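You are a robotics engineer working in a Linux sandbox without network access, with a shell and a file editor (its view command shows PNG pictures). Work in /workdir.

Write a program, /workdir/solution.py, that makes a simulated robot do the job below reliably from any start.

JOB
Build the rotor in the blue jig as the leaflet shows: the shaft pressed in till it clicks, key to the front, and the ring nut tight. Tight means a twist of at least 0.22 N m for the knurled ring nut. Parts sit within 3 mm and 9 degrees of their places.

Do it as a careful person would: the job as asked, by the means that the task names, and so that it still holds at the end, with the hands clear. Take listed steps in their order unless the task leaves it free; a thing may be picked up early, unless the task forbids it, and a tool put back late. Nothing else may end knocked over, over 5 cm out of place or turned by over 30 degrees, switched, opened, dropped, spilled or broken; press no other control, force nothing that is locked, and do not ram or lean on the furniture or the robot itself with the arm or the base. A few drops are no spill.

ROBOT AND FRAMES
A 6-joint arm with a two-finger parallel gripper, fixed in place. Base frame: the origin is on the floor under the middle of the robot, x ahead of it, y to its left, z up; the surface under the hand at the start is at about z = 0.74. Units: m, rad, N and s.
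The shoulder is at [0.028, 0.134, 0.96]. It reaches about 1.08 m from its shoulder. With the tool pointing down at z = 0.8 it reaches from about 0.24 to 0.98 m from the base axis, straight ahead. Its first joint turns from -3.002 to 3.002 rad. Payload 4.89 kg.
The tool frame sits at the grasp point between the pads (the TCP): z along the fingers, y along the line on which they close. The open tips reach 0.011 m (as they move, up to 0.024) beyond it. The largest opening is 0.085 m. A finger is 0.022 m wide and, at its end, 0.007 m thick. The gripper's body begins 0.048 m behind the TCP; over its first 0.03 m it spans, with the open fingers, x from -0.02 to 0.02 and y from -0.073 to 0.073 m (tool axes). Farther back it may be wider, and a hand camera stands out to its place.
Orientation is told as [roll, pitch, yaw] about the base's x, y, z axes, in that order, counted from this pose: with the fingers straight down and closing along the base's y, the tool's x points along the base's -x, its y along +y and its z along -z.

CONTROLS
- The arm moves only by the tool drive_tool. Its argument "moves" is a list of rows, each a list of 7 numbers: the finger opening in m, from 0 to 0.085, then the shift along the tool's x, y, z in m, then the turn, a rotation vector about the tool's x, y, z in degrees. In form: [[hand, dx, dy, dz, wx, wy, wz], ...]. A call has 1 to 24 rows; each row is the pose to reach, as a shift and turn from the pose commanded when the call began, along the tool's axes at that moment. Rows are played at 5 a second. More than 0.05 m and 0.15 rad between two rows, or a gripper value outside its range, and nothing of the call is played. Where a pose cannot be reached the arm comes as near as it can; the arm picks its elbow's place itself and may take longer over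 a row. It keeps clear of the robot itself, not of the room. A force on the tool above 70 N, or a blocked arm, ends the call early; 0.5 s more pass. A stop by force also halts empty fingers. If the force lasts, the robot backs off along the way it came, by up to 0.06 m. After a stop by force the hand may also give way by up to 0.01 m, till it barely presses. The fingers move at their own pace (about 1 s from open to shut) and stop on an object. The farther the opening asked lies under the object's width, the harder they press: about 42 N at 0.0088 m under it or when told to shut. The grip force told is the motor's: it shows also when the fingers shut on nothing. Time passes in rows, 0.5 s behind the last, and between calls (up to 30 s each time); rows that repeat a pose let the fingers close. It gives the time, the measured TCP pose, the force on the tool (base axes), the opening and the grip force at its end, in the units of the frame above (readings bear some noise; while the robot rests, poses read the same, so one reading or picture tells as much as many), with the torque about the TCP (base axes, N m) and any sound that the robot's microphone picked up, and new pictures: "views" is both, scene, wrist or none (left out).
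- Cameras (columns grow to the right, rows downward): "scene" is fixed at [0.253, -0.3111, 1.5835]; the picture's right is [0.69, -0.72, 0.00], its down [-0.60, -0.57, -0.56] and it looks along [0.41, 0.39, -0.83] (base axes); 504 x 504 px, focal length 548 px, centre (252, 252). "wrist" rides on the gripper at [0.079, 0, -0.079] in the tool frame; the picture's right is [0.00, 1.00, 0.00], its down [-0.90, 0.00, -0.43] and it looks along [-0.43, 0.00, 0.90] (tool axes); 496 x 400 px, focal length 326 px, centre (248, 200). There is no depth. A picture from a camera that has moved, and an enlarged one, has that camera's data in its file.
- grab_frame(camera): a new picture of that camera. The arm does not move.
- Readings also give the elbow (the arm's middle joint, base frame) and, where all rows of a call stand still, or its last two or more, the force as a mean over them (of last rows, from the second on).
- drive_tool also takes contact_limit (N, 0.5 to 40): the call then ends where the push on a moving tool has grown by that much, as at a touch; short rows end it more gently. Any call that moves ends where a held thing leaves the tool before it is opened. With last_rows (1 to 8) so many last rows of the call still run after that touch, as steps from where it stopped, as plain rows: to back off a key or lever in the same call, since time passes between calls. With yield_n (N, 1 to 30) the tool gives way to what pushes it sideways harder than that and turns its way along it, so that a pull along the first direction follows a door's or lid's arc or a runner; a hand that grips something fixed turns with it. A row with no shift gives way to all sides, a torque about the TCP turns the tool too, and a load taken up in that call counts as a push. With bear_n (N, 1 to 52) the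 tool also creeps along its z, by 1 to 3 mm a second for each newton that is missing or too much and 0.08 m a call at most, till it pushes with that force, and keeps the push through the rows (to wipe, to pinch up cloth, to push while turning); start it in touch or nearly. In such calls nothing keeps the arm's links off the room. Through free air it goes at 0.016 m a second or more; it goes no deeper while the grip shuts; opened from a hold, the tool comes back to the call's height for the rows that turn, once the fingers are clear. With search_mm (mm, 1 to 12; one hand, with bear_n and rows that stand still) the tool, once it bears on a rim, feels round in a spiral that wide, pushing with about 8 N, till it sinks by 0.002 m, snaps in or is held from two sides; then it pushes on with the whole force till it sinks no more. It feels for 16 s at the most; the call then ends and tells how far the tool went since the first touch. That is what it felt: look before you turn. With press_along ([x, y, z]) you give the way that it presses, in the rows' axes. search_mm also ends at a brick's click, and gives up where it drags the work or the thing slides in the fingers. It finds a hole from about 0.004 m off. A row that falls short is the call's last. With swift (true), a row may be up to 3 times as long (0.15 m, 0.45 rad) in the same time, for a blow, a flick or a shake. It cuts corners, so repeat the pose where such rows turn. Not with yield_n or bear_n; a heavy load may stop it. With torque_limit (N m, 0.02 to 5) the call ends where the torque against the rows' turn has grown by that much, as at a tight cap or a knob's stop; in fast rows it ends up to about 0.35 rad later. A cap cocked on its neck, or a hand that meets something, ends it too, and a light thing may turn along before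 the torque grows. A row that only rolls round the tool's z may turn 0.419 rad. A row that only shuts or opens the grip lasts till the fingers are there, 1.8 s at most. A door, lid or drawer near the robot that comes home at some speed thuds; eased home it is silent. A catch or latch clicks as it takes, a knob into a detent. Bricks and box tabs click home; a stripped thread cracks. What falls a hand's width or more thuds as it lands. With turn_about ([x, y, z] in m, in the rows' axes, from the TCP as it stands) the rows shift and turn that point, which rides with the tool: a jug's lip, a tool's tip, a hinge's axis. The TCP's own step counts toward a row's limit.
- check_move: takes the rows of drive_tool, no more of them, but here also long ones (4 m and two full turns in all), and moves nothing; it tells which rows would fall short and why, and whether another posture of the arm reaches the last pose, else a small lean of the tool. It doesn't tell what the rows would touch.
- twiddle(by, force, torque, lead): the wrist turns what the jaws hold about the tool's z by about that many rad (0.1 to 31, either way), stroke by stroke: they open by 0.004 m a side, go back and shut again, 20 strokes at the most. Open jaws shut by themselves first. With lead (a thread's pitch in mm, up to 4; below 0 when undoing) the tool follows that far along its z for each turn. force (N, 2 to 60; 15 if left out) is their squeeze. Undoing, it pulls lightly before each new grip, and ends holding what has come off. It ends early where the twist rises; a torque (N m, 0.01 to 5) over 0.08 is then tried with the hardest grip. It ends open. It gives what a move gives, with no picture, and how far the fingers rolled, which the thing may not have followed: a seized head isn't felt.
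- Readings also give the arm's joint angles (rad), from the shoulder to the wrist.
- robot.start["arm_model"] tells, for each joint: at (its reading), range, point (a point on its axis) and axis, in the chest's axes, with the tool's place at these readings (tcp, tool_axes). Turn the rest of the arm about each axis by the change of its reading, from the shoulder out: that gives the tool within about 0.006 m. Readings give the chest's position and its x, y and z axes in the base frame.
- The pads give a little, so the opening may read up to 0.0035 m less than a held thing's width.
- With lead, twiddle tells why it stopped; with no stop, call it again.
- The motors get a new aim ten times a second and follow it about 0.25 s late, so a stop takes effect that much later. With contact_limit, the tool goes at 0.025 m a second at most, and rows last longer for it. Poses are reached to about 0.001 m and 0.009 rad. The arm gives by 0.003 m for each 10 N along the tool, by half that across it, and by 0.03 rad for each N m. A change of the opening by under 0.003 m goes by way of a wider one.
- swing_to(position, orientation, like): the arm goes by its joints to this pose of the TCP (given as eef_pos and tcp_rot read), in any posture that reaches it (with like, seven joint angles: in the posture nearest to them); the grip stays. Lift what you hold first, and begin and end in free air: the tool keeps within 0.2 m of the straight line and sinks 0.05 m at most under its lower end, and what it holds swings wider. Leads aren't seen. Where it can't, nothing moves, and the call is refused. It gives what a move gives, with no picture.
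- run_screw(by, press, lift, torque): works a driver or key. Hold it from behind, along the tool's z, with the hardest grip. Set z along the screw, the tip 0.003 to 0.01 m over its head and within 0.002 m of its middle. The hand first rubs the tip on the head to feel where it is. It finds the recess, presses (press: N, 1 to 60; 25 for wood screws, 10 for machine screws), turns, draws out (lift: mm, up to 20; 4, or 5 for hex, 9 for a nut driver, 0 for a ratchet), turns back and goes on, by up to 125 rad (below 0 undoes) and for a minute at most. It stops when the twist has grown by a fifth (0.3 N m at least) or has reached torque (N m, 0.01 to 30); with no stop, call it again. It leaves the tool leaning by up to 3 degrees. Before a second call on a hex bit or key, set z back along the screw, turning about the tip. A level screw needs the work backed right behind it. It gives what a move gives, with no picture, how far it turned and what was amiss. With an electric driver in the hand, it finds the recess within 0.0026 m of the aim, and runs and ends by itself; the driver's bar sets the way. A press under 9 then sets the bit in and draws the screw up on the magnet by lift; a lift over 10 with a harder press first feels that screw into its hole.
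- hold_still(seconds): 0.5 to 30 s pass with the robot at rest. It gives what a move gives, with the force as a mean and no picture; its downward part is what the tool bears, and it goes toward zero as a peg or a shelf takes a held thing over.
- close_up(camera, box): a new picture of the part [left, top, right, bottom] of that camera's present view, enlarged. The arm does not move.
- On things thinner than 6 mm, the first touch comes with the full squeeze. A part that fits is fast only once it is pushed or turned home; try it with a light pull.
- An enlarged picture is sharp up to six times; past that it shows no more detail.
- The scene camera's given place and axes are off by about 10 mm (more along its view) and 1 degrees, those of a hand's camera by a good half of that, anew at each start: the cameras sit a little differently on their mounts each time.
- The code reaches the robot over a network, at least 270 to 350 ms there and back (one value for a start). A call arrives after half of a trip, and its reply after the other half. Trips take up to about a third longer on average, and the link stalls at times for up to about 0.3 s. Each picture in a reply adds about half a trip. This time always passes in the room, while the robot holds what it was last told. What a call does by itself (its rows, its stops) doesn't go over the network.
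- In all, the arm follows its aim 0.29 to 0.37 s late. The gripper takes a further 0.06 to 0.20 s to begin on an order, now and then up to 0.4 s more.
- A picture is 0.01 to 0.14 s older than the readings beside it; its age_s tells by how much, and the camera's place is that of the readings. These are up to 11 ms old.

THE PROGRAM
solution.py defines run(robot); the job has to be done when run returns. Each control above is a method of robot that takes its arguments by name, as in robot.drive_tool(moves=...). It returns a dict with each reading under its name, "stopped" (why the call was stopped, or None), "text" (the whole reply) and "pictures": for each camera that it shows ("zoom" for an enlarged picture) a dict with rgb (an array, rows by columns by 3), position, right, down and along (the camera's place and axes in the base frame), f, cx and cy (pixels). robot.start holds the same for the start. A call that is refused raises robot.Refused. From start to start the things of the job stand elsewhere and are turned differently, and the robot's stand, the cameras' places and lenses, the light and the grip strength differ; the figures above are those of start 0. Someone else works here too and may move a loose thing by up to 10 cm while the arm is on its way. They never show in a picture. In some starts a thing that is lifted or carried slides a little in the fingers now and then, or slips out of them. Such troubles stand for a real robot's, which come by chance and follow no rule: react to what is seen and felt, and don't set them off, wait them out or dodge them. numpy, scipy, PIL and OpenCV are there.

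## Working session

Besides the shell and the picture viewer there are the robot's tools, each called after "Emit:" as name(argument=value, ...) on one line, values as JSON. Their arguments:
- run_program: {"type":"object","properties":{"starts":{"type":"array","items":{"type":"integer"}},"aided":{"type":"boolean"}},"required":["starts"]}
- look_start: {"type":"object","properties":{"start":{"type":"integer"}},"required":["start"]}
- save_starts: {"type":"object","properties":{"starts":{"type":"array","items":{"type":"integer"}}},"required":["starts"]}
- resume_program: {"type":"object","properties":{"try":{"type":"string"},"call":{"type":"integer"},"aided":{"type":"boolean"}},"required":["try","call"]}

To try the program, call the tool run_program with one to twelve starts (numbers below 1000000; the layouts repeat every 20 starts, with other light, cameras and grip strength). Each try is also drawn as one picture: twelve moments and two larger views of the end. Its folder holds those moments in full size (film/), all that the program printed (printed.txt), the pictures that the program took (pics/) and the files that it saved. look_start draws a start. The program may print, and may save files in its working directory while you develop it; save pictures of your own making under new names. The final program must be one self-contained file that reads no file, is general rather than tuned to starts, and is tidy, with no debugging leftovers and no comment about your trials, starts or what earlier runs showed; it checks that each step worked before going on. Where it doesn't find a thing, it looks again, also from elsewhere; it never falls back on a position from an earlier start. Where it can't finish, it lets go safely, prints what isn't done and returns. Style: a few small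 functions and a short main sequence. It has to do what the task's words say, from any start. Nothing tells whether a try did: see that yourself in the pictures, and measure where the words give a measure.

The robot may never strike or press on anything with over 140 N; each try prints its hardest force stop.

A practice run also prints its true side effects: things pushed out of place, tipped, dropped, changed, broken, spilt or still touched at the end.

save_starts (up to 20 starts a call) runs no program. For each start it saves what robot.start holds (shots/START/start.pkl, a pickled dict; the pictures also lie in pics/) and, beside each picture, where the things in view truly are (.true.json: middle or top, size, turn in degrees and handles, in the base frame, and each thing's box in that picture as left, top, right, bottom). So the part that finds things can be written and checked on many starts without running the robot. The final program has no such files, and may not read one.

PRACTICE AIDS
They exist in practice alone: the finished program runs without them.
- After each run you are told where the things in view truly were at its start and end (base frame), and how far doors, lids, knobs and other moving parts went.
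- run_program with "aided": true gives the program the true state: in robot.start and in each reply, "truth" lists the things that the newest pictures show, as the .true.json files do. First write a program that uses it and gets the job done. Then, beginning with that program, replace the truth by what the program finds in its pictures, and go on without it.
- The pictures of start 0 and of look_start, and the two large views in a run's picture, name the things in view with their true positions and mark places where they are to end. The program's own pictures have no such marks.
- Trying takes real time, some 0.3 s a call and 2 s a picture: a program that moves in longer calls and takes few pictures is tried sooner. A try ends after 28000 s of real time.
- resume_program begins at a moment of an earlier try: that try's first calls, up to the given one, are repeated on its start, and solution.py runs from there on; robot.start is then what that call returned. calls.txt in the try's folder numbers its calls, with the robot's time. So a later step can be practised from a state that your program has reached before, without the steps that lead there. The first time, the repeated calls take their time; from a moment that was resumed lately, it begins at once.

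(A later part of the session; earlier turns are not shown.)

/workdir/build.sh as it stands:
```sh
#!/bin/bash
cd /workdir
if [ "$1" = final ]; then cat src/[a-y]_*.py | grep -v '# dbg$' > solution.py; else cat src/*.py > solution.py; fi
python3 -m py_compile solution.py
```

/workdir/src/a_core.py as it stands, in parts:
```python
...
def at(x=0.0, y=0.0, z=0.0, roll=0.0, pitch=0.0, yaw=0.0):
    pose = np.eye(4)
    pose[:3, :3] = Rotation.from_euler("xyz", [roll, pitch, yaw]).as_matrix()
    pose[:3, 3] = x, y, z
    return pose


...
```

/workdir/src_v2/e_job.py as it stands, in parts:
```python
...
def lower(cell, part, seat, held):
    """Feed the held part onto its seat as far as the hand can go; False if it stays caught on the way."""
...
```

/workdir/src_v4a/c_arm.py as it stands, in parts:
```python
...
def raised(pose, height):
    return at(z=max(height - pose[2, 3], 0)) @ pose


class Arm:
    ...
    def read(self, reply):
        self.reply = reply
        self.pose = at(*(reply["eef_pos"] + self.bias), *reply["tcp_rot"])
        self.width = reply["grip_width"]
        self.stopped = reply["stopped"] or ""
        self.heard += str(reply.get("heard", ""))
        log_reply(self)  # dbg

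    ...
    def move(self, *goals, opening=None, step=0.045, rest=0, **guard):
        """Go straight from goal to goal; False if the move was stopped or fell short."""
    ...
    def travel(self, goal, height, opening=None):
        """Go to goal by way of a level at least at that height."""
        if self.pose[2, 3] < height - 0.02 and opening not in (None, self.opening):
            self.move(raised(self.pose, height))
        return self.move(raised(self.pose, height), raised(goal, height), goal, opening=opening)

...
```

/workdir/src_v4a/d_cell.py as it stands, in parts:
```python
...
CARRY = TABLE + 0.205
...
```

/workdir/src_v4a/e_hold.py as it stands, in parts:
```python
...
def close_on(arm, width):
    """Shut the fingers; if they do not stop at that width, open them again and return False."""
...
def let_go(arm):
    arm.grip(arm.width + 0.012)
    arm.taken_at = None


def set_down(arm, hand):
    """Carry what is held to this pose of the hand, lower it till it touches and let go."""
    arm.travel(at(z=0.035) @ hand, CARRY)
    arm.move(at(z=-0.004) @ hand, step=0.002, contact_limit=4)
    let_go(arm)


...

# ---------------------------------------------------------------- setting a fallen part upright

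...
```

```bash
cd /workdir && for s in 11 12 13; do echo "== $s"; grep -n -B7 "left the tool" runs/012_start$s/log.txt | grep -v INJECTED | grep -B7 "left the tool" | cut -c1-210 | grep -v "^--" | tail -26; done
```

```text
== 11
168-   t=481.8 [611.5, 10.5, 914.0, -0.1, 0.1, 50.1] F[-0.7, 0.6, -0.1] M[0.01, 0.03, 0.01] w=84.8 g=0.1  
169-fit039 inspect magnet level=True posture 0 of [0.88, 0.32, 0.19]: [609.2, 10.2, 745.0, 0.0, -0.0, -119.1] share 0.88 TRUE [610.0, 11.0, 742.0] top 745 yaw -119.0 tilt 90
170-relocate [(np.float64(0.0021), 0.035, '[609.2, 10.2, 764.2, -0.0, -0.0, -29.1]', '[509.5, -70.4, 764.2, 0.0, 0.0, 0.0]')]
171-   t=484.4 [611.3, 9.8, 946.1, -0.2, 0.1, 50.1] F[0.1, -0.2, 0.5] M[0.02, 0.0, 0.0] w=84.8 g=0.2  
172-   t=489.8 [609.4, 11.4, 798.7, 0.1, 0.1, -29.3] F[0.1, 0.5, -0.6] M[-0.01, 0.0, -0.02] w=46.9 g=0.1  
173-   t=493.2 [608.9, 10.0, 764.2, 0.1, 0.0, -29.3] F[0.1, 0.3, -0.1] M[0.0, -0.05, -0.01] w=46.9 g=0.0  
174-   t=495.1 [609.0, 10.1, 764.3, 0.1, 0.0, -29.3] F[-1.0, 0.6, 1.2] M[0.03, -0.02, 0.0] w=34.8 g=31.3  
175:   t=496.8 [608.1, 9.4, 857.6, 0.2, -0.3, -29.3] F[-1.4, 0.3, 0.5] M[-0.03, -0.07, 0.01] w=0.0 g=22.4 stopped in row 5: the held thing left the tool; the commanded pose is now the measured one 
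185-   t=528.2 [629.5, 68.4, 916.0, -0.0, 0.2, 49.9] F[0.2, -0.4, 0.3] M[-0.01, 0.02, 0.02] w=85.2 g=0.1  
186-fit040 inspect magnet level=True posture 0 of [0.84, 0.32, 0.21]: [629.4, 66.6, 745.0, -0.0, -0.0, -166.6] share 0.84 TRUE [630.0, 68.0, 742.0] top 745 yaw 103.0 tilt 90
187-relocate [(np.float64(0.0029), 0.035, '[629.4, 66.6, 764.2, -0.0, 0.0, -76.6]', '[509.5, -70.4, 764.2, 0.0, 0.0, 0.0]')]
188-   t=530.8 [629.6, 69.3, 945.0, -0.0, 0.2, 49.9] F[-0.8, 0.5, 0.4] M[0.02, -0.02, 0.01] w=85.2 g=0.0  
189-   t=535.0 [629.2, 67.6, 945.1, -0.1, 0.2, -23.3] F[0.6, 0.4, -0.1] M[0.03, 0.04, -0.05] w=47.3 g=0.1  
190-   t=538.6 [628.3, 64.9, 797.9, -0.2, 0.2, -76.3] F[0.7, 0.2, 0.1] M[0.01, -0.02, 0.04] w=47.3 g=0.1  
191-   t=542.0 [629.9, 67.8, 765.3, 0.3, 0.0, -76.8] F[-0.2, 0.2, -0.1] M[0.01, 0.0, 0.01] w=47.3 g=0.0  
192:   t=544.0 [630.4, 67.3, 769.1, 0.0, -0.1, -76.8] F[-0.3, 0.2, 1.8] M[0.03, 0.01, 0.02] w=0.0 g=21.2 stopped in row 1: the held thing left the tool; the commanded pose is now the measured one 
== 12
88-   t=238.2 [767.8, -395.4, 914.9, -0.1, 0.2, 50.1] F[0.5, 0.4, -0.4] M[-0.02, -0.02, -0.01] w=85.2 g=0.0  
89-fit022 inspect magnet level=True posture 1 of [0.27, 0.98, 0.25]: [769.3, -396.9, 758.0, -0.0, -0.0, 0.7] share 0.98 TRUE [769.0, -396.0, 749.0] top 758 yaw -90.0 tilt 90
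90-relocate [(np.float64(0.015), 0.005, '[769.3, -396.9, 767.0, -0.0, -0.0, 0.7]', '[430.6, 189.6, 767.0, 0.0, 0.0, -90.0]')]
91-   t=240.8 [767.6, -395.4, 944.6, -0.1, 0.2, 50.0] F[0.6, -0.9, -0.1] M[0.0, 0.02, 0.0] w=85.2 g=0.1  
92-   t=245.8 [771.1, -398.1, 803.5, -0.2, 0.2, 0.9] F[0.5, -0.6, 0.8] M[0.01, 0.05, -0.04] w=17.2 g=0.1  
93-   t=249.4 [768.8, -395.3, 765.5, 0.1, -0.2, 0.4] F[-0.2, 0.5, 0.1] M[-0.03, 0.05, 0.03] w=17.2 g=0.0  
94-   t=251.2 [768.9, -395.4, 765.5, 0.1, -0.2, 0.4] F[0.1, 0.3, 0.5] M[-0.01, 0.01, -0.01] w=4.9 g=37.0  
95:   t=253.5 [762.5, -386.3, 942.8, 0.4, -0.1, -0.8] F[-0.6, 0.1, 0.6] M[-0.06, 0.08, 0.02] w=0.0 g=31.0 stopped in row 7: the held thing left the tool; the commanded pose is now the measured one 
267-   t=737.2 [506.5, -136.4, 914.3, 0.0, 0.1, 49.7] F[0.4, 0.6, -0.4] M[-0.02, 0.0, 0.01] w=85.4 g=0.1  
268-fit042 inspect ring nut level=True posture 1 of [0.51, 0.98, 0.23]: [506.0, -135.5, 753.0, 0.0, -0.0, -0.0] share 0.98 TRUE [505.0, -135.0, 746.0] top 753 yaw -139.0 tilt 180
269-relocate [(np.float64(0.015), 0.034, '[506.0, -135.5, 764.8, 0.0, -0.0, -0.0]', '[410.6, -330.4, 764.8, 0.0, 0.0, 0.0]')]
270-   t=739.5 [505.9, -135.4, 946.1, -0.1, 0.1, 49.7] F[0.2, -0.3, 0.3] M[0.0, 0.01, 0.01] w=85.4 g=0.1  
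271-   t=744.1 [506.9, -137.0, 800.6, 0.1, -0.1, 0.3] F[-0.5, -0.1, 0.0] M[-0.02, 0.01, -0.01] w=46.0 g=0.0  
272-   t=747.6 [506.4, -135.3, 763.5, 0.1, -0.2, -0.2] F[0.9, -0.2, 0.1] M[0.0, 0.01, 0.0] w=46.0 g=0.0  
273-   t=749.4 [506.4, -135.3, 763.5, 0.1, -0.2, -0.2] F[-0.3, -0.4, 0.4] M[0.03, 0.01, 0.0] w=33.9 g=40.3  
274:   t=751.5 [505.4, -135.1, 935.9, -0.1, -0.4, -0.2] F[-0.3, -0.4, -0.3] M[0.01, 0.04, -0.01] w=0.0 g=32.2 stopped in row 7: the held thing left the tool; the commanded pose is now the measured one 
284-   t=779.1 [502.7, -173.4, 916.1, -0.0, -0.1, 50.0] F[-0.1, 0.2, 0.8] M[0.02, -0.02, 0.01] w=84.8 g=0.0  
285-fit043 inspect ring nut level=True posture 1 of [0.46, 0.95, 0.29]: [501.5, -174.8, 753.0, -0.0, -0.0, -0.0] share 0.95 TRUE [501.0, -174.0, 746.0] top 753 yaw -145.0 tilt 180
286-relocate [(np.float64(0.015), 0.034, '[501.5, -174.8, 764.8, -0.0, -0.0, -0.0]', '[410.6, -330.4, 764.8, 0.0, 0.0, 0.0]')]
287-   t=781.4 [502.2, -173.1, 944.4, -0.1, -0.1, 49.9] F[0.0, 0.0, -0.1] M[-0.04, 0.02, 0.0] w=84.8 g=0.1  
288-   t=786.0 [498.9, -174.0, 799.3, 0.1, 0.1, 0.1] F[-0.2, -0.1, 0.1] M[-0.03, 0.01, 0.01] w=45.8 g=0.1  
289-   t=789.5 [504.4, -176.2, 765.9, 0.1, 0.1, 0.1] F[-0.9, -0.9, 0.0] M[0.0, 0.01, 0.02] w=45.8 g=0.1  
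290-   t=791.8 [504.3, -176.2, 766.1, 0.1, 0.1, 0.1] F[-0.7, 0.1, 0.8] M[0.01, 0.0, 0.0] w=33.4 g=39.9  
291:   t=794.1 [490.3, -198.4, 943.3, 0.1, 0.2, -0.0] F[0.2, 0.3, 0.0] M[0.07, 0.02, 0.01] w=0.0 g=30.0 stopped in row 8: the held thing left the tool; the commanded pose is now the measured one 
== 13
196-   t=546.0 [528.9, 279.7, 914.8, 0.1, 0.2, 50.0] F[-0.2, -0.1, 0.3] M[-0.01, -0.02, -0.03] w=85.2 g=0.1  
197-fit036 inspect shaft level=True posture 0 of [0.69, 0.16]: [534.2, 280.0, 756.0, 0.0, 0.0, 89.8] share 0.69 TRUE [534.0, 280.0, 749.0] top 770 yaw 173.0 tilt 95
198-fit037 inspect shaft level=False posture 0 of [0.73, 0.19]: [537.0, 279.7, 760.1, 34.5, 2.7, 86.5] share 0.73 TRUE [534.0, 280.0, 749.0] top 770 yaw 173.0 tilt 95
199-relocate [(np.float64(-0.0393), 0.015, '[542.8, 279.8, 768.5, 34.5, 2.7, 86.5]', '[529.8, 279.6, 766.2, 0.0, 0.0, 90.0]')]
200-   t=551.8 [530.1, 279.0, 944.6, 0.1, 0.1, 50.0] F[0.2, 0.3, -0.2] M[-0.02, -0.01, 0.02] w=85.2 g=0.1  
201-   t=556.7 [540.5, 279.6, 805.8, 34.6, 2.9, 86.3] F[0.1, -0.5, 0.4] M[0.02, 0.0, 0.01] w=27.2 g=0.0  
202-   t=560.5 [544.6, 281.0, 770.9, 34.5, 2.9, 86.3] F[0.0, -0.4, 0.8] M[-0.03, -0.02, -0.02] w=27.2 g=0.2 stopped in row 13: the force on the tool changed by as much as was asked; the commanded po 
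203:   t=562.3 [547.3, 281.1, 774.5, 34.8, 2.6, 86.4] F[1.1, 0.4, 1.4] M[-0.04, 0.01, -0.02] w=0.0 g=19.4 stopped in row 2: the held thing left the tool; the commanded pose is now the measured one 
```

```bash
cd /workdir && python3 - <<'EOF'
p='src/e_hold.py'; s=open(p).read()
old=s[s.index('def set_down'):s.index('# ---------------------------------------------------------------- setting a fallen')]
new='''def lower(arm, hand, opening=None):
    """Go over this pose of the hand and come down to it, or till something is touched."""
    arm.travel(raised(hand, CARRY), CARRY, opening)
    if arm.move(at(z=0.025) @ hand, step=0.008, contact_limit=6):
        arm.move(hand, step=0.002, contact_limit=4)


def set_down(arm, hand):
    lower(arm, at(z=-0.004) @ hand)
    let_go(arm)


def move_over(arm, width, start, end):
    """Take a thing of that width at one pose of the hand and set it down at another."""
    lower(arm, start, width + 0.012)
    if close_on(arm, width):
        set_down(arm, end @ inv(start) @ arm.pose)


'''
s=s.replace(old,new); open(p,'w').write(s)
EOF
./build.sh
```

```text
(no output)
```

Emit:
run_program(starts=[17,18,19,21,22,23])

```text
start 17: the program ran to its end; ended at 921 s after 288 calls; force stops 0; side effects: none; picture: runs/013_start17/film.png
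truly, at the start (base frame, m): end ring middle [0.378, 0.194, 0.744], turned -132.0 degrees; lamination pack middle [0.499, 0.393, 0.749], turned -85.0 degrees; lamination pack middle [0.642, 0.078, 0.749], turned -113.0 degrees; end ring middle [0.474, -0.01, 0.744], turned 60.0 degrees; magnet block middle [0.59, -0.058, 0.761], turned -90.0 degrees; magnet block middle [0.59, -0.103, 0.761], turned -90.0 degrees; magnet block middle [0.59, -0.148, 0.761], turned -90.0 degrees; magnet block middle [0.59, -0.193, 0.761], turned -90.0 degrees; ball bearing middle [0.444, -0.161, 0.744], turned -78.0 degrees; rotor shaft middle [0.61, 0.26, 0.803], turned -50.0 degrees; knurled ring nut middle [0.456, -0.087, 0.746], turned -84.0 degrees
truly, at the end (base frame, m): end ring middle [0.53, 0.09, 0.832], turned -96.0 degrees; lamination pack middle [0.53, 0.09, 0.819], turned -91.0 degrees; lamination pack middle [0.53, 0.09, 0.801], turned -90.0 degrees; end ring middle [0.53, 0.09, 0.788], turned -91.0 degrees; ball bearing middle [0.444, -0.161, 0.744], turned -78.0 degrees; rotor shaft middle [0.53, 0.09, 0.814], turned -90.0 degrees; knurled ring nut middle [0.53, 0.09, 0.842], turned -95.0 degrees; leaflet middle [0.832, 0.061, 0.873], turned -94.0 degrees
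Stopped: the ring nut did not come tight. Not done: ring nut, ball bearing.

start 18: the program ran to its end; ended at 745 s after 250 calls; force stops 0; side effects: none; picture: runs/013_start18/film.png
truly, at the start (base frame, m): end ring middle [0.537, 0.178, 0.744], turned -79.0 degrees; lamination pack middle [0.528, 0.411, 0.749], turned -7.0 degrees; lamination pack middle [0.483, 0.038, 0.749], turned 98.0 degrees; end ring middle [0.586, -0.104, 0.744], turned 88.0 degrees; magnet block middle [0.69, -0.107, 0.761], turned -90.0 degrees; magnet block middle [0.69, -0.152, 0.761], turned -90.0 degrees; magnet block middle [0.69, -0.197, 0.761], turned -90.0 degrees; magnet block middle [0.69, -0.242, 0.761], turned -90.0 degrees; ball bearing middle [0.763, -0.118, 0.744], turned 15.0 degrees; rotor shaft middle [0.71, 0.21, 0.803], turned -50.0 degrees; knurled ring nut middle [0.532, -0.22, 0.746], turned 77.0 degrees
truly, at the end (base frame, m): end ring middle [0.63, 0.04, 0.788], turned -90.0 degrees; lamination pack middle [0.63, 0.04, 0.819], turned -91.0 degrees; lamination pack middle [0.63, 0.04, 0.801], turned -90.0 degrees; end ring middle [0.63, 0.04, 0.832], turned -90.0 degrees; ball bearing middle [0.63, 0.04, 0.853], turned 16.0 degrees; rotor shaft middle [0.63, 0.04, 0.814], turned -90.0 degrees; knurled ring nut middle [0.63, 0.04, 0.843], turned 63.0 degrees; leaflet middle [0.94, -0.028, 0.873], turned -85.0 degrees
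The rotor is built.

start 19: the program ran to its end; ended at 873 s after 221 calls; force stops 0; side effects: none; picture: runs/013_start19/film.png
truly, at the start (base frame, m): end ring middle [0.55, 0.039, 0.744], turned -39.0 degrees; lamination pack middle [0.432, 0.076, 0.749], turned 23.0 degrees; lamination pack middle [0.624, 0.173, 0.749], turned 178.0 degrees; end ring middle [0.445, -0.159, 0.744], turned 0.0 degrees; magnet block middle [0.64, -0.257, 0.761], turned -90.0 degrees; magnet block middle [0.64, -0.302, 0.761], turned -90.0 degrees; magnet block middle [0.64, -0.347, 0.761], turned -90.0 degrees; magnet block middle [0.64, -0.392, 0.761], turned -90.0 degrees; ball bearing middle [0.474, -0.232, 0.744], turned 139.0 degrees; rotor shaft middle [0.66, 0.06, 0.803], turned -50.0 degrees; knurled ring nut middle [0.537, -0.339, 0.746], turned 97.0 degrees
truly, at the end (base frame, m): end ring middle [0.58, -0.11, 0.832], turned -95.0 degrees; lamination pack middle [0.58, -0.11, 0.801], turned -93.0 degrees; lamination pack middle [0.58, -0.11, 0.819], turned -94.0 degrees; end ring middle [0.58, -0.11, 0.788], turned -94.0 degrees; ball bearing middle [0.474, -0.232, 0.744], turned 139.0 degrees; rotor shaft middle [0.58, -0.11, 0.814], turned -90.0 degrees; knurled ring nut middle [0.58, -0.11, 0.842], turned 76.0 degrees; leaflet middle [0.843, -0.05, 0.873], turned -97.0 degrees
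Stopped: the ring nut did not come tight. Not done: ring nut, ball bearing.

start 21: the program ran to its end; ended at 760 s after 239 calls; force stops 0; side effects: none; picture: runs/013_start21/film.png
truly, at the start (base frame, m): end ring middle [0.549, -0.046, 0.744], turned -9.0 degrees; lamination pack middle [0.655, 0.229, 0.749], turned -118.0 degrees; lamination pack middle [0.799, -0.042, 0.749], turned 71.0 degrees; end ring middle [0.645, -0.227, 0.744], turned -120.0 degrees; magnet block middle [0.74, -0.207, 0.761], turned -90.0 degrees; magnet block middle [0.74, -0.252, 0.761], turned -90.0 degrees; magnet block middle [0.74, -0.297, 0.761], turned -90.0 degrees; magnet block middle [0.74, -0.342, 0.761], turned -90.0 degrees; ball bearing middle [0.589, -0.407, 0.744], turned 72.0 degrees; rotor shaft middle [0.76, 0.11, 0.803], turned -50.0 degrees; knurled ring nut middle [0.522, -0.271, 0.746], turned 108.0 degrees
truly, at the end (base frame, m): end ring middle [0.68, -0.06, 0.788], turned -95.0 degrees; lamination pack middle [0.68, -0.06, 0.819], turned -93.0 degrees; lamination pack middle [0.68, -0.06, 0.801], turned -93.0 degrees; end ring middle [0.68, -0.06, 0.832], turned -94.0 degrees; ball bearing middle [0.68, -0.06, 0.853], turned 73.0 degrees; rotor shaft middle [0.68, -0.06, 0.814], turned -90.0 degrees; knurled ring nut middle [0.68, -0.06, 0.842], turned 85.0 degrees; leaflet middle [0.975, -0.129, 0.873], turned -94.0 degrees
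The rotor is built.

start 22: the program ran to its end; ended at 734 s after 245 calls; force stops 0; side effects: none; picture: runs/013_start22/film.png
truly, at the start (base frame, m): end ring middle [0.547, 0.029, 0.744], turned -58.0 degrees; lamination pack middle [0.55, 0.17, 0.749], turned 149.0 degrees; lamination pack middle [0.454, -0.126, 0.749], turned -142.0 degrees; end ring middle [0.513, -0.227, 0.744], turned -87.0 degrees; magnet block middle [0.64, -0.257, 0.761], turned -90.0 degrees; magnet block middle [0.64, -0.302, 0.761], turned -90.0 degrees; magnet block middle [0.64, -0.347, 0.761], turned -90.0 degrees; magnet block middle [0.64, -0.392, 0.761], turned -90.0 degrees; ball bearing middle [0.742, -0.428, 0.744], turned -106.0 degrees; rotor shaft middle [0.66, 0.06, 0.803], turned -50.0 degrees; knurled ring nut middle [0.537, -0.297, 0.746], turned 120.0 degrees
truly, at the end (base frame, m): end ring middle [0.58, -0.11, 0.832], turned -94.0 degrees; lamination pack middle [0.58, -0.11, 0.819], turned -93.0 degrees; lamination pack middle [0.58, -0.11, 0.801], turned -93.0 degrees; end ring middle [0.58, -0.11, 0.788], turned -93.0 degrees; ball bearing middle [0.58, -0.11, 0.853], turned -106.0 degrees; rotor shaft middle [0.58, -0.11, 0.814], turned -90.0 degrees; knurled ring nut middle [0.58, -0.11, 0.843], turned 106.0 degrees; leaflet middle [0.846, -0.075, 0.873], turned -98.0 degrees
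The rotor is built.

start 23: the program ran to its end; ended at 912 s after 290 calls; force stops 0; side effects: none; picture: runs/013_start23/film.png
truly, at the start (base frame, m): end ring middle [0.563, 0.144, 0.744], turned 166.0 degrees; lamination pack middle [0.419, -0.014, 0.749], turned 24.0 degrees; lamination pack middle [0.438, 0.242, 0.749], turned 130.0 degrees; end ring middle [0.5, -0.108, 0.744], turned 18.0 degrees; magnet block middle [0.64, -0.158, 0.761], turned -90.0 degrees; magnet block middle [0.64, -0.203, 0.761], turned -90.0 degrees; magnet block middle [0.64, -0.248, 0.761], turned -90.0 degrees; magnet block middle [0.64, -0.293, 0.761], turned -90.0 degrees; ball bearing middle [0.413, -0.292, 0.744], turned -22.0 degrees; rotor shaft middle [0.66, 0.16, 0.803], turned -50.0 degrees; knurled ring nut middle [0.447, -0.208, 0.746], turned 92.0 degrees; leaflet middle [0.81, -0.118, 0.873], turned -78.0 degrees
truly, at the end (base frame, m): end ring middle [0.58, -0.01, 0.832], turned -96.0 degrees; lamination pack middle [0.58, -0.01, 0.801], turned -92.0 degrees; lamination pack middle [0.58, -0.01, 0.819], turned -94.0 degrees; end ring middle [0.58, -0.01, 0.788], turned -93.0 degrees; ball bearing middle [0.413, -0.292, 0.744], turned -22.0 degrees; rotor shaft middle [0.58, -0.01, 0.814], turned -90.0 degrees; knurled ring nut middle [0.58, -0.01, 0.842], turned 72.0 degrees; leaflet middle [0.81, -0.118, 0.873], turned -78.0 degrees
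Stopped: the ring nut did not come tight. Not done: ring nut, ball bearing.
```

```bash
cd /workdir; for s in 17 18; do echo "== $s"; n=$(grep -n "held ring nut" runs/013_start$s/log.txt | tail -1 | cut -d: -f1); tail -n +$n runs/013_start$s/log.txt | head -48 | sed -E 's/ \| .*//' | cut -c1-260; done
```

```text
== 17
fit064 held ring nut [-1.1, 0.2, -12.9, 0.4, -0.1, -0.1] was [-1.7, 0.0, -12.8, -0.0, 0.3, -0.1]: [526.6, 91.1, 888.0, 0.4, -0.4, -0.1] share 0.90
   t=585.4 [531.7, 88.7, 900.9, -0.5, -0.2, 0.1] F[0.9, -0.2, -1.1] M[0.03, -0.01, -0.01] w=34.0 g=23.6  
   t=586.5 [530.8, 89.0, 900.8, -0.5, -0.2, 0.1] F[-0.2, -0.5, -0.9] M[0.0, 0.0, 0.0] w=34.0 g=24.0  
   t=587.7 [530.8, 89.0, 900.7, -0.5, -0.2, 0.1] F[-1.0, -0.5, -1.0] M[0.01, 0.02, 0.0] w=34.0 g=24.0  
   t=588.9 [530.8, 89.0, 900.7, -0.5, -0.2, 0.1] F[-0.2, 0.8, -0.3] M[0.0, -0.01, 0.02] w=34.0 g=23.8  
   t=590.1 [530.2, 90.2, 900.6, -0.5, -0.2, 0.1] F[-0.6, 0.3, -1.6] M[0.0, 0.0, 0.03] w=34.0 g=23.7  
at mouth [ 0.09 -0.52  0.27 -2.01]
   t=593.3 [530.5, 89.6, 872.6, -0.5, -0.2, 0.0] F[0.1, -1.4, -0.1] M[-0.01, -0.01, -0.01] w=34.0 g=23.8 stopped in row 12: the force on the tool changed by as much as was asked; the commanded po 
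short by 10.8 [-0.21  0.08 28.27 -0.01]
   t=661.6 [530.0, 89.7, 869.5, -0.2, -0.1, -159.1] F[-0.1, -0.5, 0.0] M[-0.01, 0.01, -0.01] w=50.9 g=0.0  {'fingers rolled': 18.5, 'strokes': 7}
   t=667.4 [528.8, 90.1, 863.9, -0.1, -0.2, 0.1] F[-0.1, -0.8, -0.1] M[0.0, 0.03, 0.0] w=50.9 g=0.1  
   t=668.6 [529.7, 90.0, 863.9, -0.1, -0.2, -0.0] F[-0.3, 0.4, -0.3] M[0.0, -0.05, -0.04] w=50.9 g=0.1  
   t=669.8 [529.6, 88.9, 864.0, -0.1, -0.2, -0.0] F[0.4, 0.5, 0.3] M[0.01, 0.01, -0.02] w=50.9 g=0.1  
   t=670.9 [528.8, 89.2, 863.9, -0.1, -0.2, -0.0] F[0.1, 1.0, 1.0] M[0.02, 0.01, 0.0] w=50.9 g=0.2  
   t=672.1 [528.9, 90.2, 863.8, -0.1, -0.2, -0.0] F[-0.4, 0.6, -0.7] M[0.02, -0.03, 0.03] w=50.9 g=0.0  
   t=737.9 [529.6, 89.4, 859.4, -0.4, -0.1, -160.2] F[0.4, 0.3, 0.6] M[0.01, 0.03, 0.01] w=51.2 g=0.0  {'fingers rolled': 18.5, 'strokes': 7}
   t=741.5 [530.3, 89.2, 861.5, -0.1, 0.3, -73.2] F[0.1, 0.2, 0.1] M[0.0, 0.03, -0.04] w=49.9 g=0.1  
   t=744.9 [530.5, 89.3, 864.4, 0.2, 0.1, 0.4] F[-0.8, -0.8, 0.0] M[0.02, -0.01, -0.02] w=49.9 g=0.1  
   t=746.0 [529.5, 89.4, 864.4, 0.2, 0.1, 0.3] F[0.4, 0.2, -0.5] M[0.01, 0.0, 0.0] w=49.9 g=0.0  
   t=773.8 [529.5, 89.3, 864.9, 0.4, -0.2, 7.3] F[-0.1, -0.6, 0.5] M[0.01, 0.0, 0.01] w=49.9 g=0.1 the twist at the wrist rose to the torque asked for {'fingers rolled': 2.827, 'strokes': 4}
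   t=775.4 [529.5, 89.5, 864.9, -0.1, -0.1, 0.0] F[-0.1, 0.6, 0.4] M[0.02, -0.02, -0.01] w=49.9 g=0.0  
   t=777.1 [529.7, 89.5, 865.1, -0.1, -0.1, 0.1] F[0.1, -0.5, 0.0] M[0.0, -0.04, 0.03] w=34.2 g=23.3  
   t=781.5 [529.6, 89.5, 865.0, -0.2, 0.0, -5.6] F[-2.1, 1.1, 1.1] M[0.01, 0.04, 0.13] w=33.6 g=23.7  
   t=785.1 [529.8, 89.6, 864.9, -0.2, -0.1, -11.4] F[1.1, -0.3, 0.3] M[0.03, 0.0, 0.24] w=34.0 g=23.8  
proof t: 785.1
   t=816.8 [530.8, 89.0, 865.3, 0.0, 0.0, -29.8] F[0.1, -0.1, 0.3] M[0.03, -0.02, -0.01] w=50.8 g=0.0 the twist at the wrist rose to the torque asked for {'fingers rolled': 2.74, 'strokes': 4}
   t=819.0 [529.5, 89.3, 864.3, 0.1, 0.0, 0.0] F[0.2, -0.1, -0.7] M[-0.02, 0.01, 0.01] w=50.8 g=0.2  
   t=820.8 [529.5, 89.4, 864.4, 0.1, 0.0, 0.0] F[-0.7, -0.2, 0.5] M[0.03, 0.03, -0.01] w=34.2 g=24.2  
   t=825.2 [529.7, 89.7, 864.4, -0.2, -0.3, -5.8] F[1.2, -3.9, 0.4] M[-0.04, -0.07, 0.14] w=34.2 g=23.7  
   t=828.8 [529.0, 89.6, 864.4, -0.0, -0.3, -11.5] F[-0.6, 2.8, -0.4] M[0.02, -0.02, 0.25] w=33.8 g=24.0  
proof t: 828.8
   t=858.1 [529.1, 89.3, 865.4, 0.2, 0.3, 4.9] F[0.8, -0.6, 0.2] M[-0.03, 0.0, 0.05] w=51.2 g=0.1 the twist at the wrist rose to the torque asked for {'fingers rolled': 2.653, 'strokes': 4}
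   t=860.1 [529.4, 89.4, 864.3, -0.0, -0.2, -0.1] F[-0.2, 0.2, 0.6] M[0.01, 0.0, 0.01] w=50.0 g=0.1  
   t=862.0 [529.3, 89.5, 864.3, -0.0, -0.2, -0.1] F[0.1, 0.7, 0.7] M[0.01, 0.03, -0.02] w=34.0 g=24.2  
   t=866.7 [529.4, 89.6, 864.4, -0.2, 0.0, -5.7] F[2.6, -1.4, -0.8] M[0.01, -0.03, 0.18] w=34.0 g=23.7  
   t=870.3 [529.6, 89.5, 864.2, 0.0, 0.1, -11.4] F[-0.5, -1.0, -0.8] M[-0.01, 0.04, 0.24] w=33.7 g=23.6  
proof t: 870.3
   t=902.1 [529.3, 89.7, 865.1, 0.1, 0.0, -38.7] F[-1.1, -0.2, -0.7] M[-0.01, 0.0, -0.02] w=51.5 g=0.0 the twist at the wrist rose to the torque asked for {'fingers rolled': 2.915, 'strokes': 4}
   t=904.5 [529.4, 89.8, 863.8, 0.1, 0.0, 0.0] F[-0.2, 0.9, 0.0] M[0.0, 0.0, 0.03] w=50.9 g=0.0  
   t=906.2 [529.4, 89.5, 863.9, 0.1, 0.0, 0.0] F[0.0, -1.9, 0.2] M[-0.04, 0.0, 0.01] w=34.2 g=23.9  
   t=911.4 [529.6, 89.6, 863.9, -0.2, -0.2, -5.4] F[3.0, -0.7, -0.3] M[-0.03, -0.07, 0.24] w=34.2 g=23.8  
   t=914.9 [529.2, 89.5, 863.8, 0.1, -0.2, -11.4] F[0.2, 3.1, -0.1] M[0.0, -0.03, 0.14] w=33.7 g=23.8  
proof t: 914.9
   t=916.7 [529.0, 88.4, 863.9, 0.1, -0.2, -11.9] F[-0.2, -0.9, 0.2] M[-0.01, 0.02, -0.02] w=46.0 g=0.0  
   t=918.5 [526.4, 90.5, 1016.5, 0.1, -0.3, -11.9] F[0.0, -0.1, 0.6] M[-0.02, -0.03, 0.01] w=46.0 g=0.0  
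   t=921.0 [530.8, 89.3, 1015.0, 0.1, 0.2, -11.9] F[-0.6, -0.1, 0.7] M[-0.03, -0.03, -0.01] w=85.3 g=0.0  
== 18
fit054 held ring nut [-1.5, 0.0, -11.6, 0.3, -0.3, 0.2] was [-1.6, 0.0, -11.7, 0.1, 0.1, 0.2]: [629.9, 38.7, 887.6, 0.3, -0.5, 0.4] share 0.87
   t=508.3 [631.4, 40.5, 899.9, -0.4, 0.2, -0.2] F[-0.2, 0.2, -0.3] M[0.0, 0.02, 0.03] w=33.9 g=40.8  
   t=509.6 [631.4, 40.5, 899.9, -0.4, 0.2, -0.2] F[-0.2, 1.0, -1.5] M[0.0, 0.02, -0.02] w=33.9 g=40.7  
   t=510.8 [631.4, 40.5, 899.9, -0.4, 0.2, -0.3] F[-0.4, 0.2, -0.1] M[0.01, -0.01, -0.01] w=33.9 g=40.3  
   t=512.1 [630.5, 39.6, 900.7, -0.4, 0.2, -0.3] F[0.4, -0.4, -0.8] M[-0.01, -0.01, -0.02] w=33.9 g=40.4  
   t=513.3 [631.2, 40.6, 900.3, -0.4, 0.2, -0.2] F[0.1, -0.6, -0.6] M[0.0, 0.01, 0.01] w=33.9 g=40.7  
at mouth [-0.07 -0.63 -0.76  3.96]
   t=516.9 [631.4, 40.2, 871.6, -0.3, 0.1, -0.2] F[0.4, 0.0, 0.7] M[0.04, 0.0, 0.02] w=33.9 g=40.6 stopped in row 13: the force on the tool changed by as much as was asked; the commanded po 
short by 11.2 [-0.3  -0.28 27.94  3.96]
   t=587.7 [629.9, 40.1, 867.9, 0.0, -0.2, -159.9] F[-0.9, 0.1, 0.0] M[0.01, 0.01, 0.02] w=50.4 g=0.0  {'fingers rolled': 18.5, 'strokes': 7}
   t=593.6 [630.0, 40.2, 864.7, -0.2, 0.4, 0.3] F[0.0, -0.2, -0.4] M[0.01, -0.02, 0.01] w=50.4 g=0.0  
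   t=594.9 [630.0, 40.2, 864.7, -0.2, 0.4, 0.2] F[0.4, -0.4, -0.4] M[0.03, 0.03, 0.0] w=50.4 g=0.1  
   t=596.1 [629.5, 39.3, 864.5, -0.2, 0.4, 0.2] F[-0.8, -0.1, -0.5] M[0.0, 0.03, 0.04] w=50.4 g=0.0  
   t=597.4 [629.2, 40.8, 863.6, -0.2, 0.4, 0.2] F[-0.2, 0.0, 0.1] M[-0.01, 0.05, 0.0] w=50.4 g=0.0  
   t=598.7 [630.0, 39.8, 863.7, -0.2, 0.4, 0.2] F[0.3, 0.4, -0.5] M[0.0, -0.02, -0.01] w=50.4 g=0.1  
   t=668.3 [629.4, 40.0, 859.9, 0.2, 0.6, -159.3] F[0.5, -0.4, -0.1] M[0.0, 0.01, 0.05] w=51.0 g=0.0  {'fingers rolled': 18.5, 'strokes': 7}
   t=674.2 [628.9, 39.5, 863.3, 0.1, 0.4, 0.0] F[-0.5, 0.0, 0.5] M[0.0, -0.03, 0.0] w=51.0 g=0.1  
   t=675.4 [629.9, 40.2, 863.5, 0.1, 0.4, -0.1] F[0.1, 0.6, 0.8] M[-0.02, -0.06, 0.0] w=51.0 g=0.0  
   t=691.0 [629.9, 40.0, 863.6, 0.0, 0.2, 1.9] F[-1.1, 0.1, 0.2] M[-0.02, 0.0, 0.0] w=49.6 g=0.0 the twist at the wrist rose to the torque asked for {'fingers rolled': 0.663, 'strokes': 2}
   t=692.5 [629.8, 40.0, 864.4, -0.0, 0.2, -0.3] F[0.1, -0.9, 0.6] M[0.03, 0.01, 0.02] w=49.6 g=0.0  
   t=694.5 [629.8, 40.0, 864.5, -0.0, 0.2, -0.3] F[-0.4, -0.9, -0.1] M[0.01, 0.0, 0.03] w=33.7 g=40.6  
   t=698.0 [629.8, 40.0, 864.5, 0.0, 0.2, -2.8] F[0.2, 1.0, 0.3] M[0.0, -0.01, -0.03] w=33.7 g=40.4 stopped in row 9: the torque grew by the amount asked; the commanded pose is now the measu 
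proof t: 698.0
   t=699.6 [629.8, 40.0, 864.5, 0.0, 0.2, -2.8] F[0.1, 0.1, 0.3] M[0.03, 0.0, 0.0] w=45.7 g=0.1  
   t=701.9 [629.6, 40.1, 914.5, 0.0, 0.1, 0.1] F[0.0, -0.5, 0.8] M[-0.01, 0.0, 0.0] w=45.7 g=0.1  
fit055 seated ring nut [0.2, 0.1, 0.9, -0.0, -0.0, -0.0]: [629.4, 39.8, 849.7, 0.0, 0.0, -179.9] share 0.85
   t=706.5 [763.5, -115.6, 916.7, -0.2, 0.1, -50.1] F[-0.3, -0.5, 0.0] M[0.01, -0.02, -0.01] w=85.1 g=0.1  
   t=712.0 [767.9, -117.9, 914.1, -0.1, -0.3, 50.2] F[0.2, -0.1, -0.3] M[0.02, -0.01, -0.01] w=85.1 g=0.1  
fit056 inspect ball bearing level=True posture 0 of [1.0, 0.55]: [763.1, -118.5, 748.0, 0.0, -0.0, -0.0] share 1.00
grip [763.1, -118.5, 765.1, 0.0, 0.0, 0.0] clearance 0.015
   t=717.7 [762.0, -121.2, 785.7, -0.2, -0.1, 0.1] F[0.0, 1.4, -0.8] M[0.02, -0.01, -0.01] w=38.4 g=0.1  
fit057 near ball bearing: [762.6, -118.4, 748.0, -0.0, -0.0, -0.0] share 1.00
   t=720.3 [763.6, -115.4, 763.0, -0.2, -0.1, 0.2] F[0.1, 0.3, 0.1] M[0.01, 0.02, -0.01] w=38.4 g=0.2  
   t=722.4 [763.5, -115.5, 764.0, -0.1, -0.1, -0.4] F[-0.1, 0.3, 1.9] M[0.11, 0.03, -0.03] w=26.0 g=40.4  
   t=725.8 [629.0, 41.0, 899.1, -0.1, 0.0, 0.1] F[0.1, -0.2, -0.2] M[-0.02, -0.01, -0.01] w=26.0 g=41.3  
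fit058 held ball bearing [-0.4, 0.0, -16.2, 0.0, -0.3, 0.4] was [-0.9, 0.0, -16.0, 0.1, 0.1, 0.4]: [628.7, 40.5, 882.6, -0.1, -0.4, 0.5] share 1.00
   t=728.2 [630.4, 39.3, 899.0, -0.1, 0.0, 0.1] F[0.3, 0.7, -0.8] M[0.0, 0.01, 0.0] w=26.0 g=40.7  
   t=729.4 [630.4, 39.4, 899.1, -0.1, 0.0, 0.1] F[0.1, 0.3, 0.6] M[0.01, 0.01, 0.0] w=26.0 g=40.7  
   t=730.7 [629.9, 40.1, 898.9, -0.1, 0.0, 0.1] F[0.2, -0.3, 0.2] M[0.01, -0.05, 0.02] w=26.0 g=40.8  
at mouth [ 0.09 -0.18  0.31 -1.99]
   t=733.9 [630.2, 39.7, 872.9, -0.1, 0.0, 0.1] F[-0.6, 1.0, 0.0] M[0.01, -0.02, 0.03] w=26.0 g=40.7 stopped in row 10: the force on the tool changed by as much as was asked; the commanded po 
short by -0.2 [-0.21  0.22 26.31 -1.99]
   t=735.6 [629.5, 38.8, 872.8, 0.3, 0.4, 0.1] F[0.0, 0.4, -0.2] M[0.01, 0.02, 0.02] w=38.4 g=0.0  
   t=737.6 [630.1, 41.0, 915.6, -0.5, -0.1, 0.2] F[-1.3, -0.1, -0.3] M[-0.01, -0.02, -0.05] w=38.4 g=0.1  
fit059 seated ball bearing [0.5, 0.3, 0.9, 0.0, 0.0, -0.0]: [629.1, 39.6, 857.8, 0.0, 0.0, -179.9] share 1.00
   t=740.2 [630.1, 41.0, 915.6, -0.5, -0.1, 0.2] F[-0.6, 0.0, 1.3] M[0.0, 0.01, -0.01] w=50.5 g=0.0  
   t=741.8 [630.8, 41.5, 1015.8, -0.5, -0.1, 0.2] F[0.3, -0.2, -0.4] M[0.0, 0.01, -0.01] w=50.5 g=0.1  
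   t=744.5 [630.5, 40.3, 1015.0, -0.5, -0.1, 0.2] F[-0.1, 0.7, -0.8] M[0.02, 0.0, 0.03] w=85.2 g=0.0  
```

```bash
cd /workdir && for s in 19 21 22 23; do echo "== $s"; n=$(grep -n "held ring nut" runs/013_start$s/log.txt | tail -1 | cut -d: -f1); tail -n +$n runs/013_start$s/log.txt | grep -E "fingers rolled|^proof|g=[2-9][0-9]\.[0-9] +(stopped in row [0-9]+: the torque|$)" | grep -A30 "fingers rolled" | sed -E 's/ \| .*//' | cut -c1-200 | grep -v "^proof" | head -18; done; grep "^proof" runs/013_start17/log.txt | head -1 | cut -c1-900; grep "^proof" runs/013_start18/log.txt | head -1 | cut -c1-900
```

```text
== 19
   t=527.1 [581.3, -109.3, 867.1, -0.8, -0.8, -179.9] F[-0.1, 0.3, 0.4] M[0.0, -0.01, 0.0] w=51.2 g=0.1  {'fingers rolled': 18.85, 'strokes': 7}
   t=600.9 [580.7, -109.2, 859.5, -0.5, -0.5, 179.5] F[0.4, 0.4, -0.1] M[0.0, 0.0, -0.02] w=51.3 g=0.0  {'fingers rolled': 18.85, 'strokes': 7}
   t=638.0 [580.9, -109.3, 864.4, -0.3, -0.1, -20.3] F[-0.2, -0.9, 0.5] M[-0.02, 0.03, -0.03] w=50.8 g=0.1 it turns too hard, or the strokes slip, at about 0.28 N m {'fingers rolled': 3.176, 'strokes'
   t=731.2 [580.7, -109.1, 866.3, -0.3, -0.5, -70.0] F[0.2, -0.5, -0.5] M[0.03, -0.02, 0.02] w=50.7 g=0.1  {'fingers rolled': 10.42, 'strokes': 10}
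   t=806.4 [580.6, -109.5, 864.9, -0.2, -0.1, -97.5] F[0.0, -0.2, 0.1] M[0.01, 0.03, 0.04] w=51.3 g=0.0 it turns too hard, or the strokes slip, at about 0.28 N m {'fingers rolled': 10.437, 'strokes': 
   t=851.6 [580.6, -108.9, 864.2, -0.2, 0.4, -85.7] F[-0.4, 0.6, 0.1] M[0.01, -0.02, 0.0] w=51.0 g=0.0 it turns too hard, or the strokes slip, at about 0.28 N m {'fingers rolled': 3.718, 'strokes': 4}
   t=863.1 [580.7, -108.9, 864.5, -0.2, -0.1, -5.3] F[-0.2, 0.1, 0.5] M[-0.01, -0.01, 0.23] w=33.6 g=20.5  
   t=866.7 [580.4, -108.9, 864.5, -0.1, -0.2, -11.3] F[-0.3, -0.1, 0.0] M[0.0, 0.0, 0.25] w=34.2 g=20.0  
== 21
   t=504.0 [679.7, -60.3, 867.6, 0.1, 0.2, -169.6] F[-0.1, 0.0, 0.4] M[0.01, 0.02, 0.0] w=50.9 g=0.1  {'fingers rolled': 18.675, 'strokes': 7}
   t=585.1 [680.1, -60.3, 861.7, -0.4, 0.0, -169.7] F[0.2, 0.7, -0.3] M[0.01, 0.0, 0.01] w=50.9 g=0.2  {'fingers rolled': 18.675, 'strokes': 7}
   t=608.7 [680.0, -60.3, 864.6, -0.1, -0.2, 6.2] F[0.5, 0.7, -0.9] M[-0.01, -0.01, -0.01] w=51.1 g=0.1 the twist at the wrist rose to the torque asked for {'fingers rolled': 0.663, 'strokes': 2}
   t=612.5 [680.0, -60.3, 864.7, -0.1, -0.3, -0.3] F[0.5, 0.0, 0.8] M[0.0, -0.03, 0.0] w=34.2 g=27.8  
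   t=617.7 [679.8, -60.3, 864.6, -0.1, -0.3, -5.6] F[-0.1, -0.4, 0.5] M[0.04, 0.0, 0.21] w=33.6 g=27.8  
   t=621.3 [679.7, -60.3, 864.6, 0.1, -0.1, -11.4] F[0.0, -0.3, 0.5] M[-0.01, 0.02, 0.32] w=33.7 g=27.4  
   t=682.9 [679.5, -61.4, 864.4, -0.1, -0.2, -172.9] F[-0.3, 0.4, 0.3] M[0.01, -0.01, -0.04] w=50.7 g=0.0  {'fingers rolled': 9.076, 'strokes': 8}
   t=707.2 [679.4, -60.1, 864.5, -0.2, -0.1, 14.3] F[-0.3, -0.6, -0.3] M[-0.01, 0.0, 0.01] w=50.7 g=0.0 the twist at the wrist rose to the torque asked for {'fingers rolled': 0.698, 'strokes': 2}
   t=710.8 [679.5, -60.0, 864.6, -0.2, -0.1, 0.1] F[-0.1, 0.0, 1.0] M[0.02, 0.01, 0.0] w=34.0 g=27.4  
   t=712.4 [679.5, -60.0, 864.6, -0.2, -0.1, -0.3] F[-1.0, -0.2, 0.1] M[-0.01, -0.01, 0.06] w=34.0 g=27.7 stopped in row 3: the torque grew by the amount asked; the commanded pose is now the measu 
   t=735.8 [589.1, -407.8, 765.8, -0.1, 0.0, -0.1] F[-0.4, 0.8, -0.4] M[0.03, -0.04, 0.01] w=26.0 g=28.2  
   t=739.8 [679.4, -59.6, 900.7, -0.1, 0.0, -0.1] F[-0.5, 0.8, 0.3] M[0.01, -0.03, 0.0] w=26.0 g=27.6  
   t=742.1 [679.3, -59.9, 900.5, 0.3, 0.4, 0.4] F[-0.5, -0.1, -0.5] M[-0.04, 0.01, 0.02] w=26.0 g=28.0  
   t=743.2 [680.0, -60.7, 900.4, 0.3, 0.4, 0.4] F[0.6, 0.0, 0.1] M[0.01, -0.01, 0.03] w=26.0 g=27.7  
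   t=744.4 [680.1, -60.5, 901.3, 0.3, 0.4, 0.4] F[-0.2, 0.0, -1.0] M[-0.01, 0.03, 0.01] w=26.0 g=27.6  
   t=745.6 [679.5, -59.8, 901.5, 0.3, 0.4, 0.4] F[0.1, 0.6, 0.0] M[-0.02, 0.0, 0.0] w=26.0 g=27.7  
   t=746.8 [680.1, -60.7, 901.2, 0.3, 0.4, 0.4] F[0.5, 0.1, -0.1] M[0.03, 0.0, 0.03] w=26.0 g=27.5  
   t=749.8 [679.6, -60.6, 874.6, 0.2, 0.3, 0.4] F[-0.4, 0.6, 3.4] M[-0.02, 0.0, -0.01] w=26.0 g=28.2  
== 22
   t=537.4 [580.7, -110.1, 865.7, -0.4, -0.4, 179.8] F[-0.5, -0.5, 0.5] M[0.03, -0.01, -0.01] w=50.8 g=0.1  {'fingers rolled': 18.85, 'strokes': 7}
   t=613.8 [580.7, -110.1, 861.7, 0.0, -0.1, -179.6] F[0.3, -0.1, 0.0] M[0.01, 0.0, 0.01] w=50.3 g=0.0  {'fingers rolled': 18.85, 'strokes': 7}
   t=638.5 [580.2, -109.9, 864.1, 0.0, -0.2, -17.3] F[0.9, 0.1, 0.7] M[-0.02, -0.02, 0.02] w=49.7 g=0.1 the twist at the wrist rose to the torque asked for {'fingers rolled': 0.157, 'strokes': 2}
   t=642.3 [580.2, -110.1, 864.3, 0.0, -0.2, 0.1] F[0.3, 0.3, 0.4] M[0.0, -0.02, 0.06] w=34.2 g=37.5  
   t=647.8 [580.6, -110.1, 864.3, 0.0, -0.3, -5.2] F[-1.0, 0.2, 0.0] M[0.0, 0.04, 0.21] w=33.6 g=36.7  
   t=653.4 [580.6, -110.1, 864.3, -0.1, -0.1, -11.3] F[-0.1, -0.6, 0.9] M[0.02, -0.03, 0.44] w=33.6 g=37.1  
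   t=682.1 [580.9, -110.2, 864.6, 0.0, -0.2, -6.9] F[0.1, 0.0, -0.7] M[0.01, -0.02, -0.02] w=50.8 g=0.2 the twist at the wrist rose to the torque asked for {'fingers rolled': 2.985, 'strokes': 4}
   t=687.6 [581.0, -110.1, 864.8, -0.0, -0.2, -0.1] F[-0.2, -0.6, 0.7] M[0.01, -0.01, 0.01] w=34.0 g=37.1  
   t=689.4 [581.0, -110.1, 864.8, 0.0, -0.2, -0.5] F[0.1, -0.2, -0.3] M[0.02, 0.05, 0.03] w=34.0 g=36.6 stopped in row 4: the torque grew by the amount asked; the commanded pose is now the measu 
   t=713.7 [741.1, -428.7, 765.3, -0.1, -0.2, 0.3] F[0.5, -0.6, 0.3] M[0.02, -0.02, 0.02] w=26.0 g=36.5  
   t=717.7 [581.2, -108.6, 901.4, -0.1, 0.1, -0.2] F[-0.1, 0.3, 0.6] M[0.0, 0.03, -0.03] w=26.0 g=36.6  
   t=720.0 [579.7, -110.4, 900.0, -0.1, 0.1, -0.2] F[0.6, -0.5, 0.4] M[0.0, 0.0, -0.03] w=26.0 g=36.6  
== 23
   t=671.3 [580.0, -9.8, 869.0, -0.3, 0.3, -169.6] F[-0.4, -0.2, 0.4] M[-0.01, 0.0, 0.0] w=51.4 g=0.1  {'fingers rolled': 18.675, 'strokes': 7}
   t=746.4 [580.3, -9.8, 859.6, -0.5, 0.6, -169.9] F[0.3, 0.1, -0.2] M[-0.04, -0.01, 0.0] w=50.9 g=0.1  {'fingers rolled': 18.675, 'strokes': 7}
   t=770.6 [580.0, -9.6, 863.8, 0.0, 0.0, 6.8] F[-0.6, 0.9, -0.7] M[0.01, 0.0, 0.03] w=50.9 g=0.0 the twist at the wrist rose to the torque asked for {'fingers rolled': 0.803, 'strokes': 2}
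   t=774.0 [580.1, -9.7, 864.8, 0.0, 0.0, -0.1] F[0.4, 0.5, -0.1] M[-0.01, -0.01, 0.02] w=33.8 g=26.4  
   t=780.0 [579.8, -9.7, 864.7, -0.1, -0.3, -5.4] F[0.4, -0.3, 1.4] M[0.0, -0.02, 0.23] w=33.6 g=26.6  
   t=783.6 [580.2, -9.7, 864.6, -0.3, -0.2, -11.4] F[1.0, 0.0, 3.3] M[-0.03, -0.02, 0.21] w=34.0 g=26.6  
   t=821.0 [579.7, -9.4, 865.5, 0.2, -0.1, -39.9] F[0.8, 0.6, 0.1] M[0.0, 0.01, -0.01] w=50.8 g=0.1 the twist at the wrist rose to the torque asked for {'fingers rolled': 2.81, 'strokes': 5}
   t=829.9 [580.0, -9.5, 864.7, -0.2, 0.0, 0.0] F[0.0, 2.2, 0.7] M[0.05, 0.0, 0.0] w=33.7 g=27.3  
   t=834.7 [578.6, -9.5, 864.5, 0.0, -0.3, -5.5] F[3.9, -0.5, 0.8] M[0.0, -0.08, 0.23] w=33.8 g=27.0  
   t=838.3 [579.1, -9.5, 864.5, 0.2, 0.2, -11.3] F[-1.1, 2.0, -0.5] M[-0.02, 0.0, 0.34] w=34.0 g=27.3  
   t=854.1 [579.0, -9.5, 865.2, 0.2, 0.2, 2.8] F[0.2, 0.2, 0.6] M[0.01, -0.02, 0.03] w=50.6 g=0.0 the twist at the wrist rose to the torque asked for {'fingers rolled': 0.611, 'strokes': 2}
   t=857.4 [579.9, -9.6, 864.4, 0.3, 0.2, 0.3] F[0.8, 0.5, -0.1] M[0.04, -0.01, 0.02] w=33.8 g=26.7  
   t=861.9 [579.6, -9.5, 864.3, 0.1, 0.2, -5.5] F[0.2, -0.5, 0.6] M[-0.01, 0.01, 0.24] w=33.8 g=26.8  
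   t=865.4 [579.9, -9.6, 864.3, 0.1, 0.2, -11.2] F[0.8, -0.2, -0.5] M[0.01, 0.0, 0.4] w=33.4 g=26.2  
   t=892.9 [580.1, -9.6, 864.3, 0.2, 0.0, 0.8] F[0.1, 0.1, 0.0] M[0.03, 0.04, -0.01] w=50.8 g=0.1 the twist at the wrist rose to the torque asked for {'fingers rolled': 2.81, 'strokes': 4}
   t=896.1 [580.1, -9.6, 864.4, 0.2, 0.0, 0.0] F[-0.4, -0.5, 0.7] M[-0.04, -0.02, 0.08] w=34.2 g=26.7  
   t=901.3 [580.5, -9.7, 864.4, 0.2, -0.2, -5.6] F[3.5, 1.6, -0.1] M[-0.01, -0.04, 0.16] w=34.2 g=26.4  
   t=905.2 [579.9, -9.5, 864.4, -0.0, -0.2, -11.4] F[-0.7, 0.4, 1.9] M[-0.02, -0.02, 0.27] w=33.6 g=26.8  
proof t: 785.1 | eef_pos: [0.5302, 0.0901, 0.8649] | tcp_rot: [-0.004, -0.002, -0.199] | force: [1.1, -0.3, 0.3] | moment: [0.03, 0.0, 0.24] | grip_width: 0.034 | grasp_force: 23.8 | joint angles: [-0.093, 0.182, 0.0, 2.154, 2.337, 1.574, 0.106] | elbow: [0.138, -0.0003, 1.3789] | joints allow a turn about the tool's z of: [2.793, -3.142] | chest position: [0.0001, -0.0001, 0.9598] | chest axes: [[1.0, 0.0, 0.0], [0.0, 1.0, 0.0], [0.0, 0.0, 1.0]]
proof t: 698.0 | eef_pos: [0.6302, 0.0402, 0.8645] | tcp_rot: [0.0, 0.003, -0.049] | force: [0.2, 1.0, 0.3] | moment: [0.0, -0.01, -0.03] | grip_width: 0.0337 | grasp_force: 40.4 | joint angles: [-0.166, 0.37, 0.0, 1.89, 2.257, 1.571, -0.117] | elbow: [0.2134, -0.0201, 1.3526] | joints allow a turn about the tool's z of: [3.142, -2.793] | chest position: [-0.0001, -0.0, 0.96] | chest axes: [[1.0, 0.0, 0.0], [0.0, 1.0, 0.0], [0.0, 0.0, 1.0]] | stopped in row 9: the torque grew by the amount asked; the commanded pose is now the measured one
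```

```bash
cd /workdir && for s in 17 19 22; do grep -n twiddle runs/013_start$s/calls.txt | cut -c1-160; done; tail -5 runs/013_start19/calls.txt | cut -c1-200
```

```text
256:256 661.6 s twiddle
262:262 737.9 s twiddle
266:266 773.8 s twiddle
271:271 816.8 s twiddle
276:276 858.1 s twiddle
281:281 902.1 s twiddle
194:194 527.1 s twiddle
197:197 600.9 s twiddle
200:200 638.0 s twiddle
205:205 731.2 s twiddle
208:208 806.4 s twiddle
213:213 851.6 s twiddle
205:205 537.4 s twiddle
208:208 613.8 s twiddle
214:214 638.5 s twiddle
219:219 682.1 s twiddle
217 863.1 s drive_tool
218 866.7 s drive_tool
219 868.4 s drive_tool
220 870.2 s drive_tool
221 872.7 s drive_tool
```

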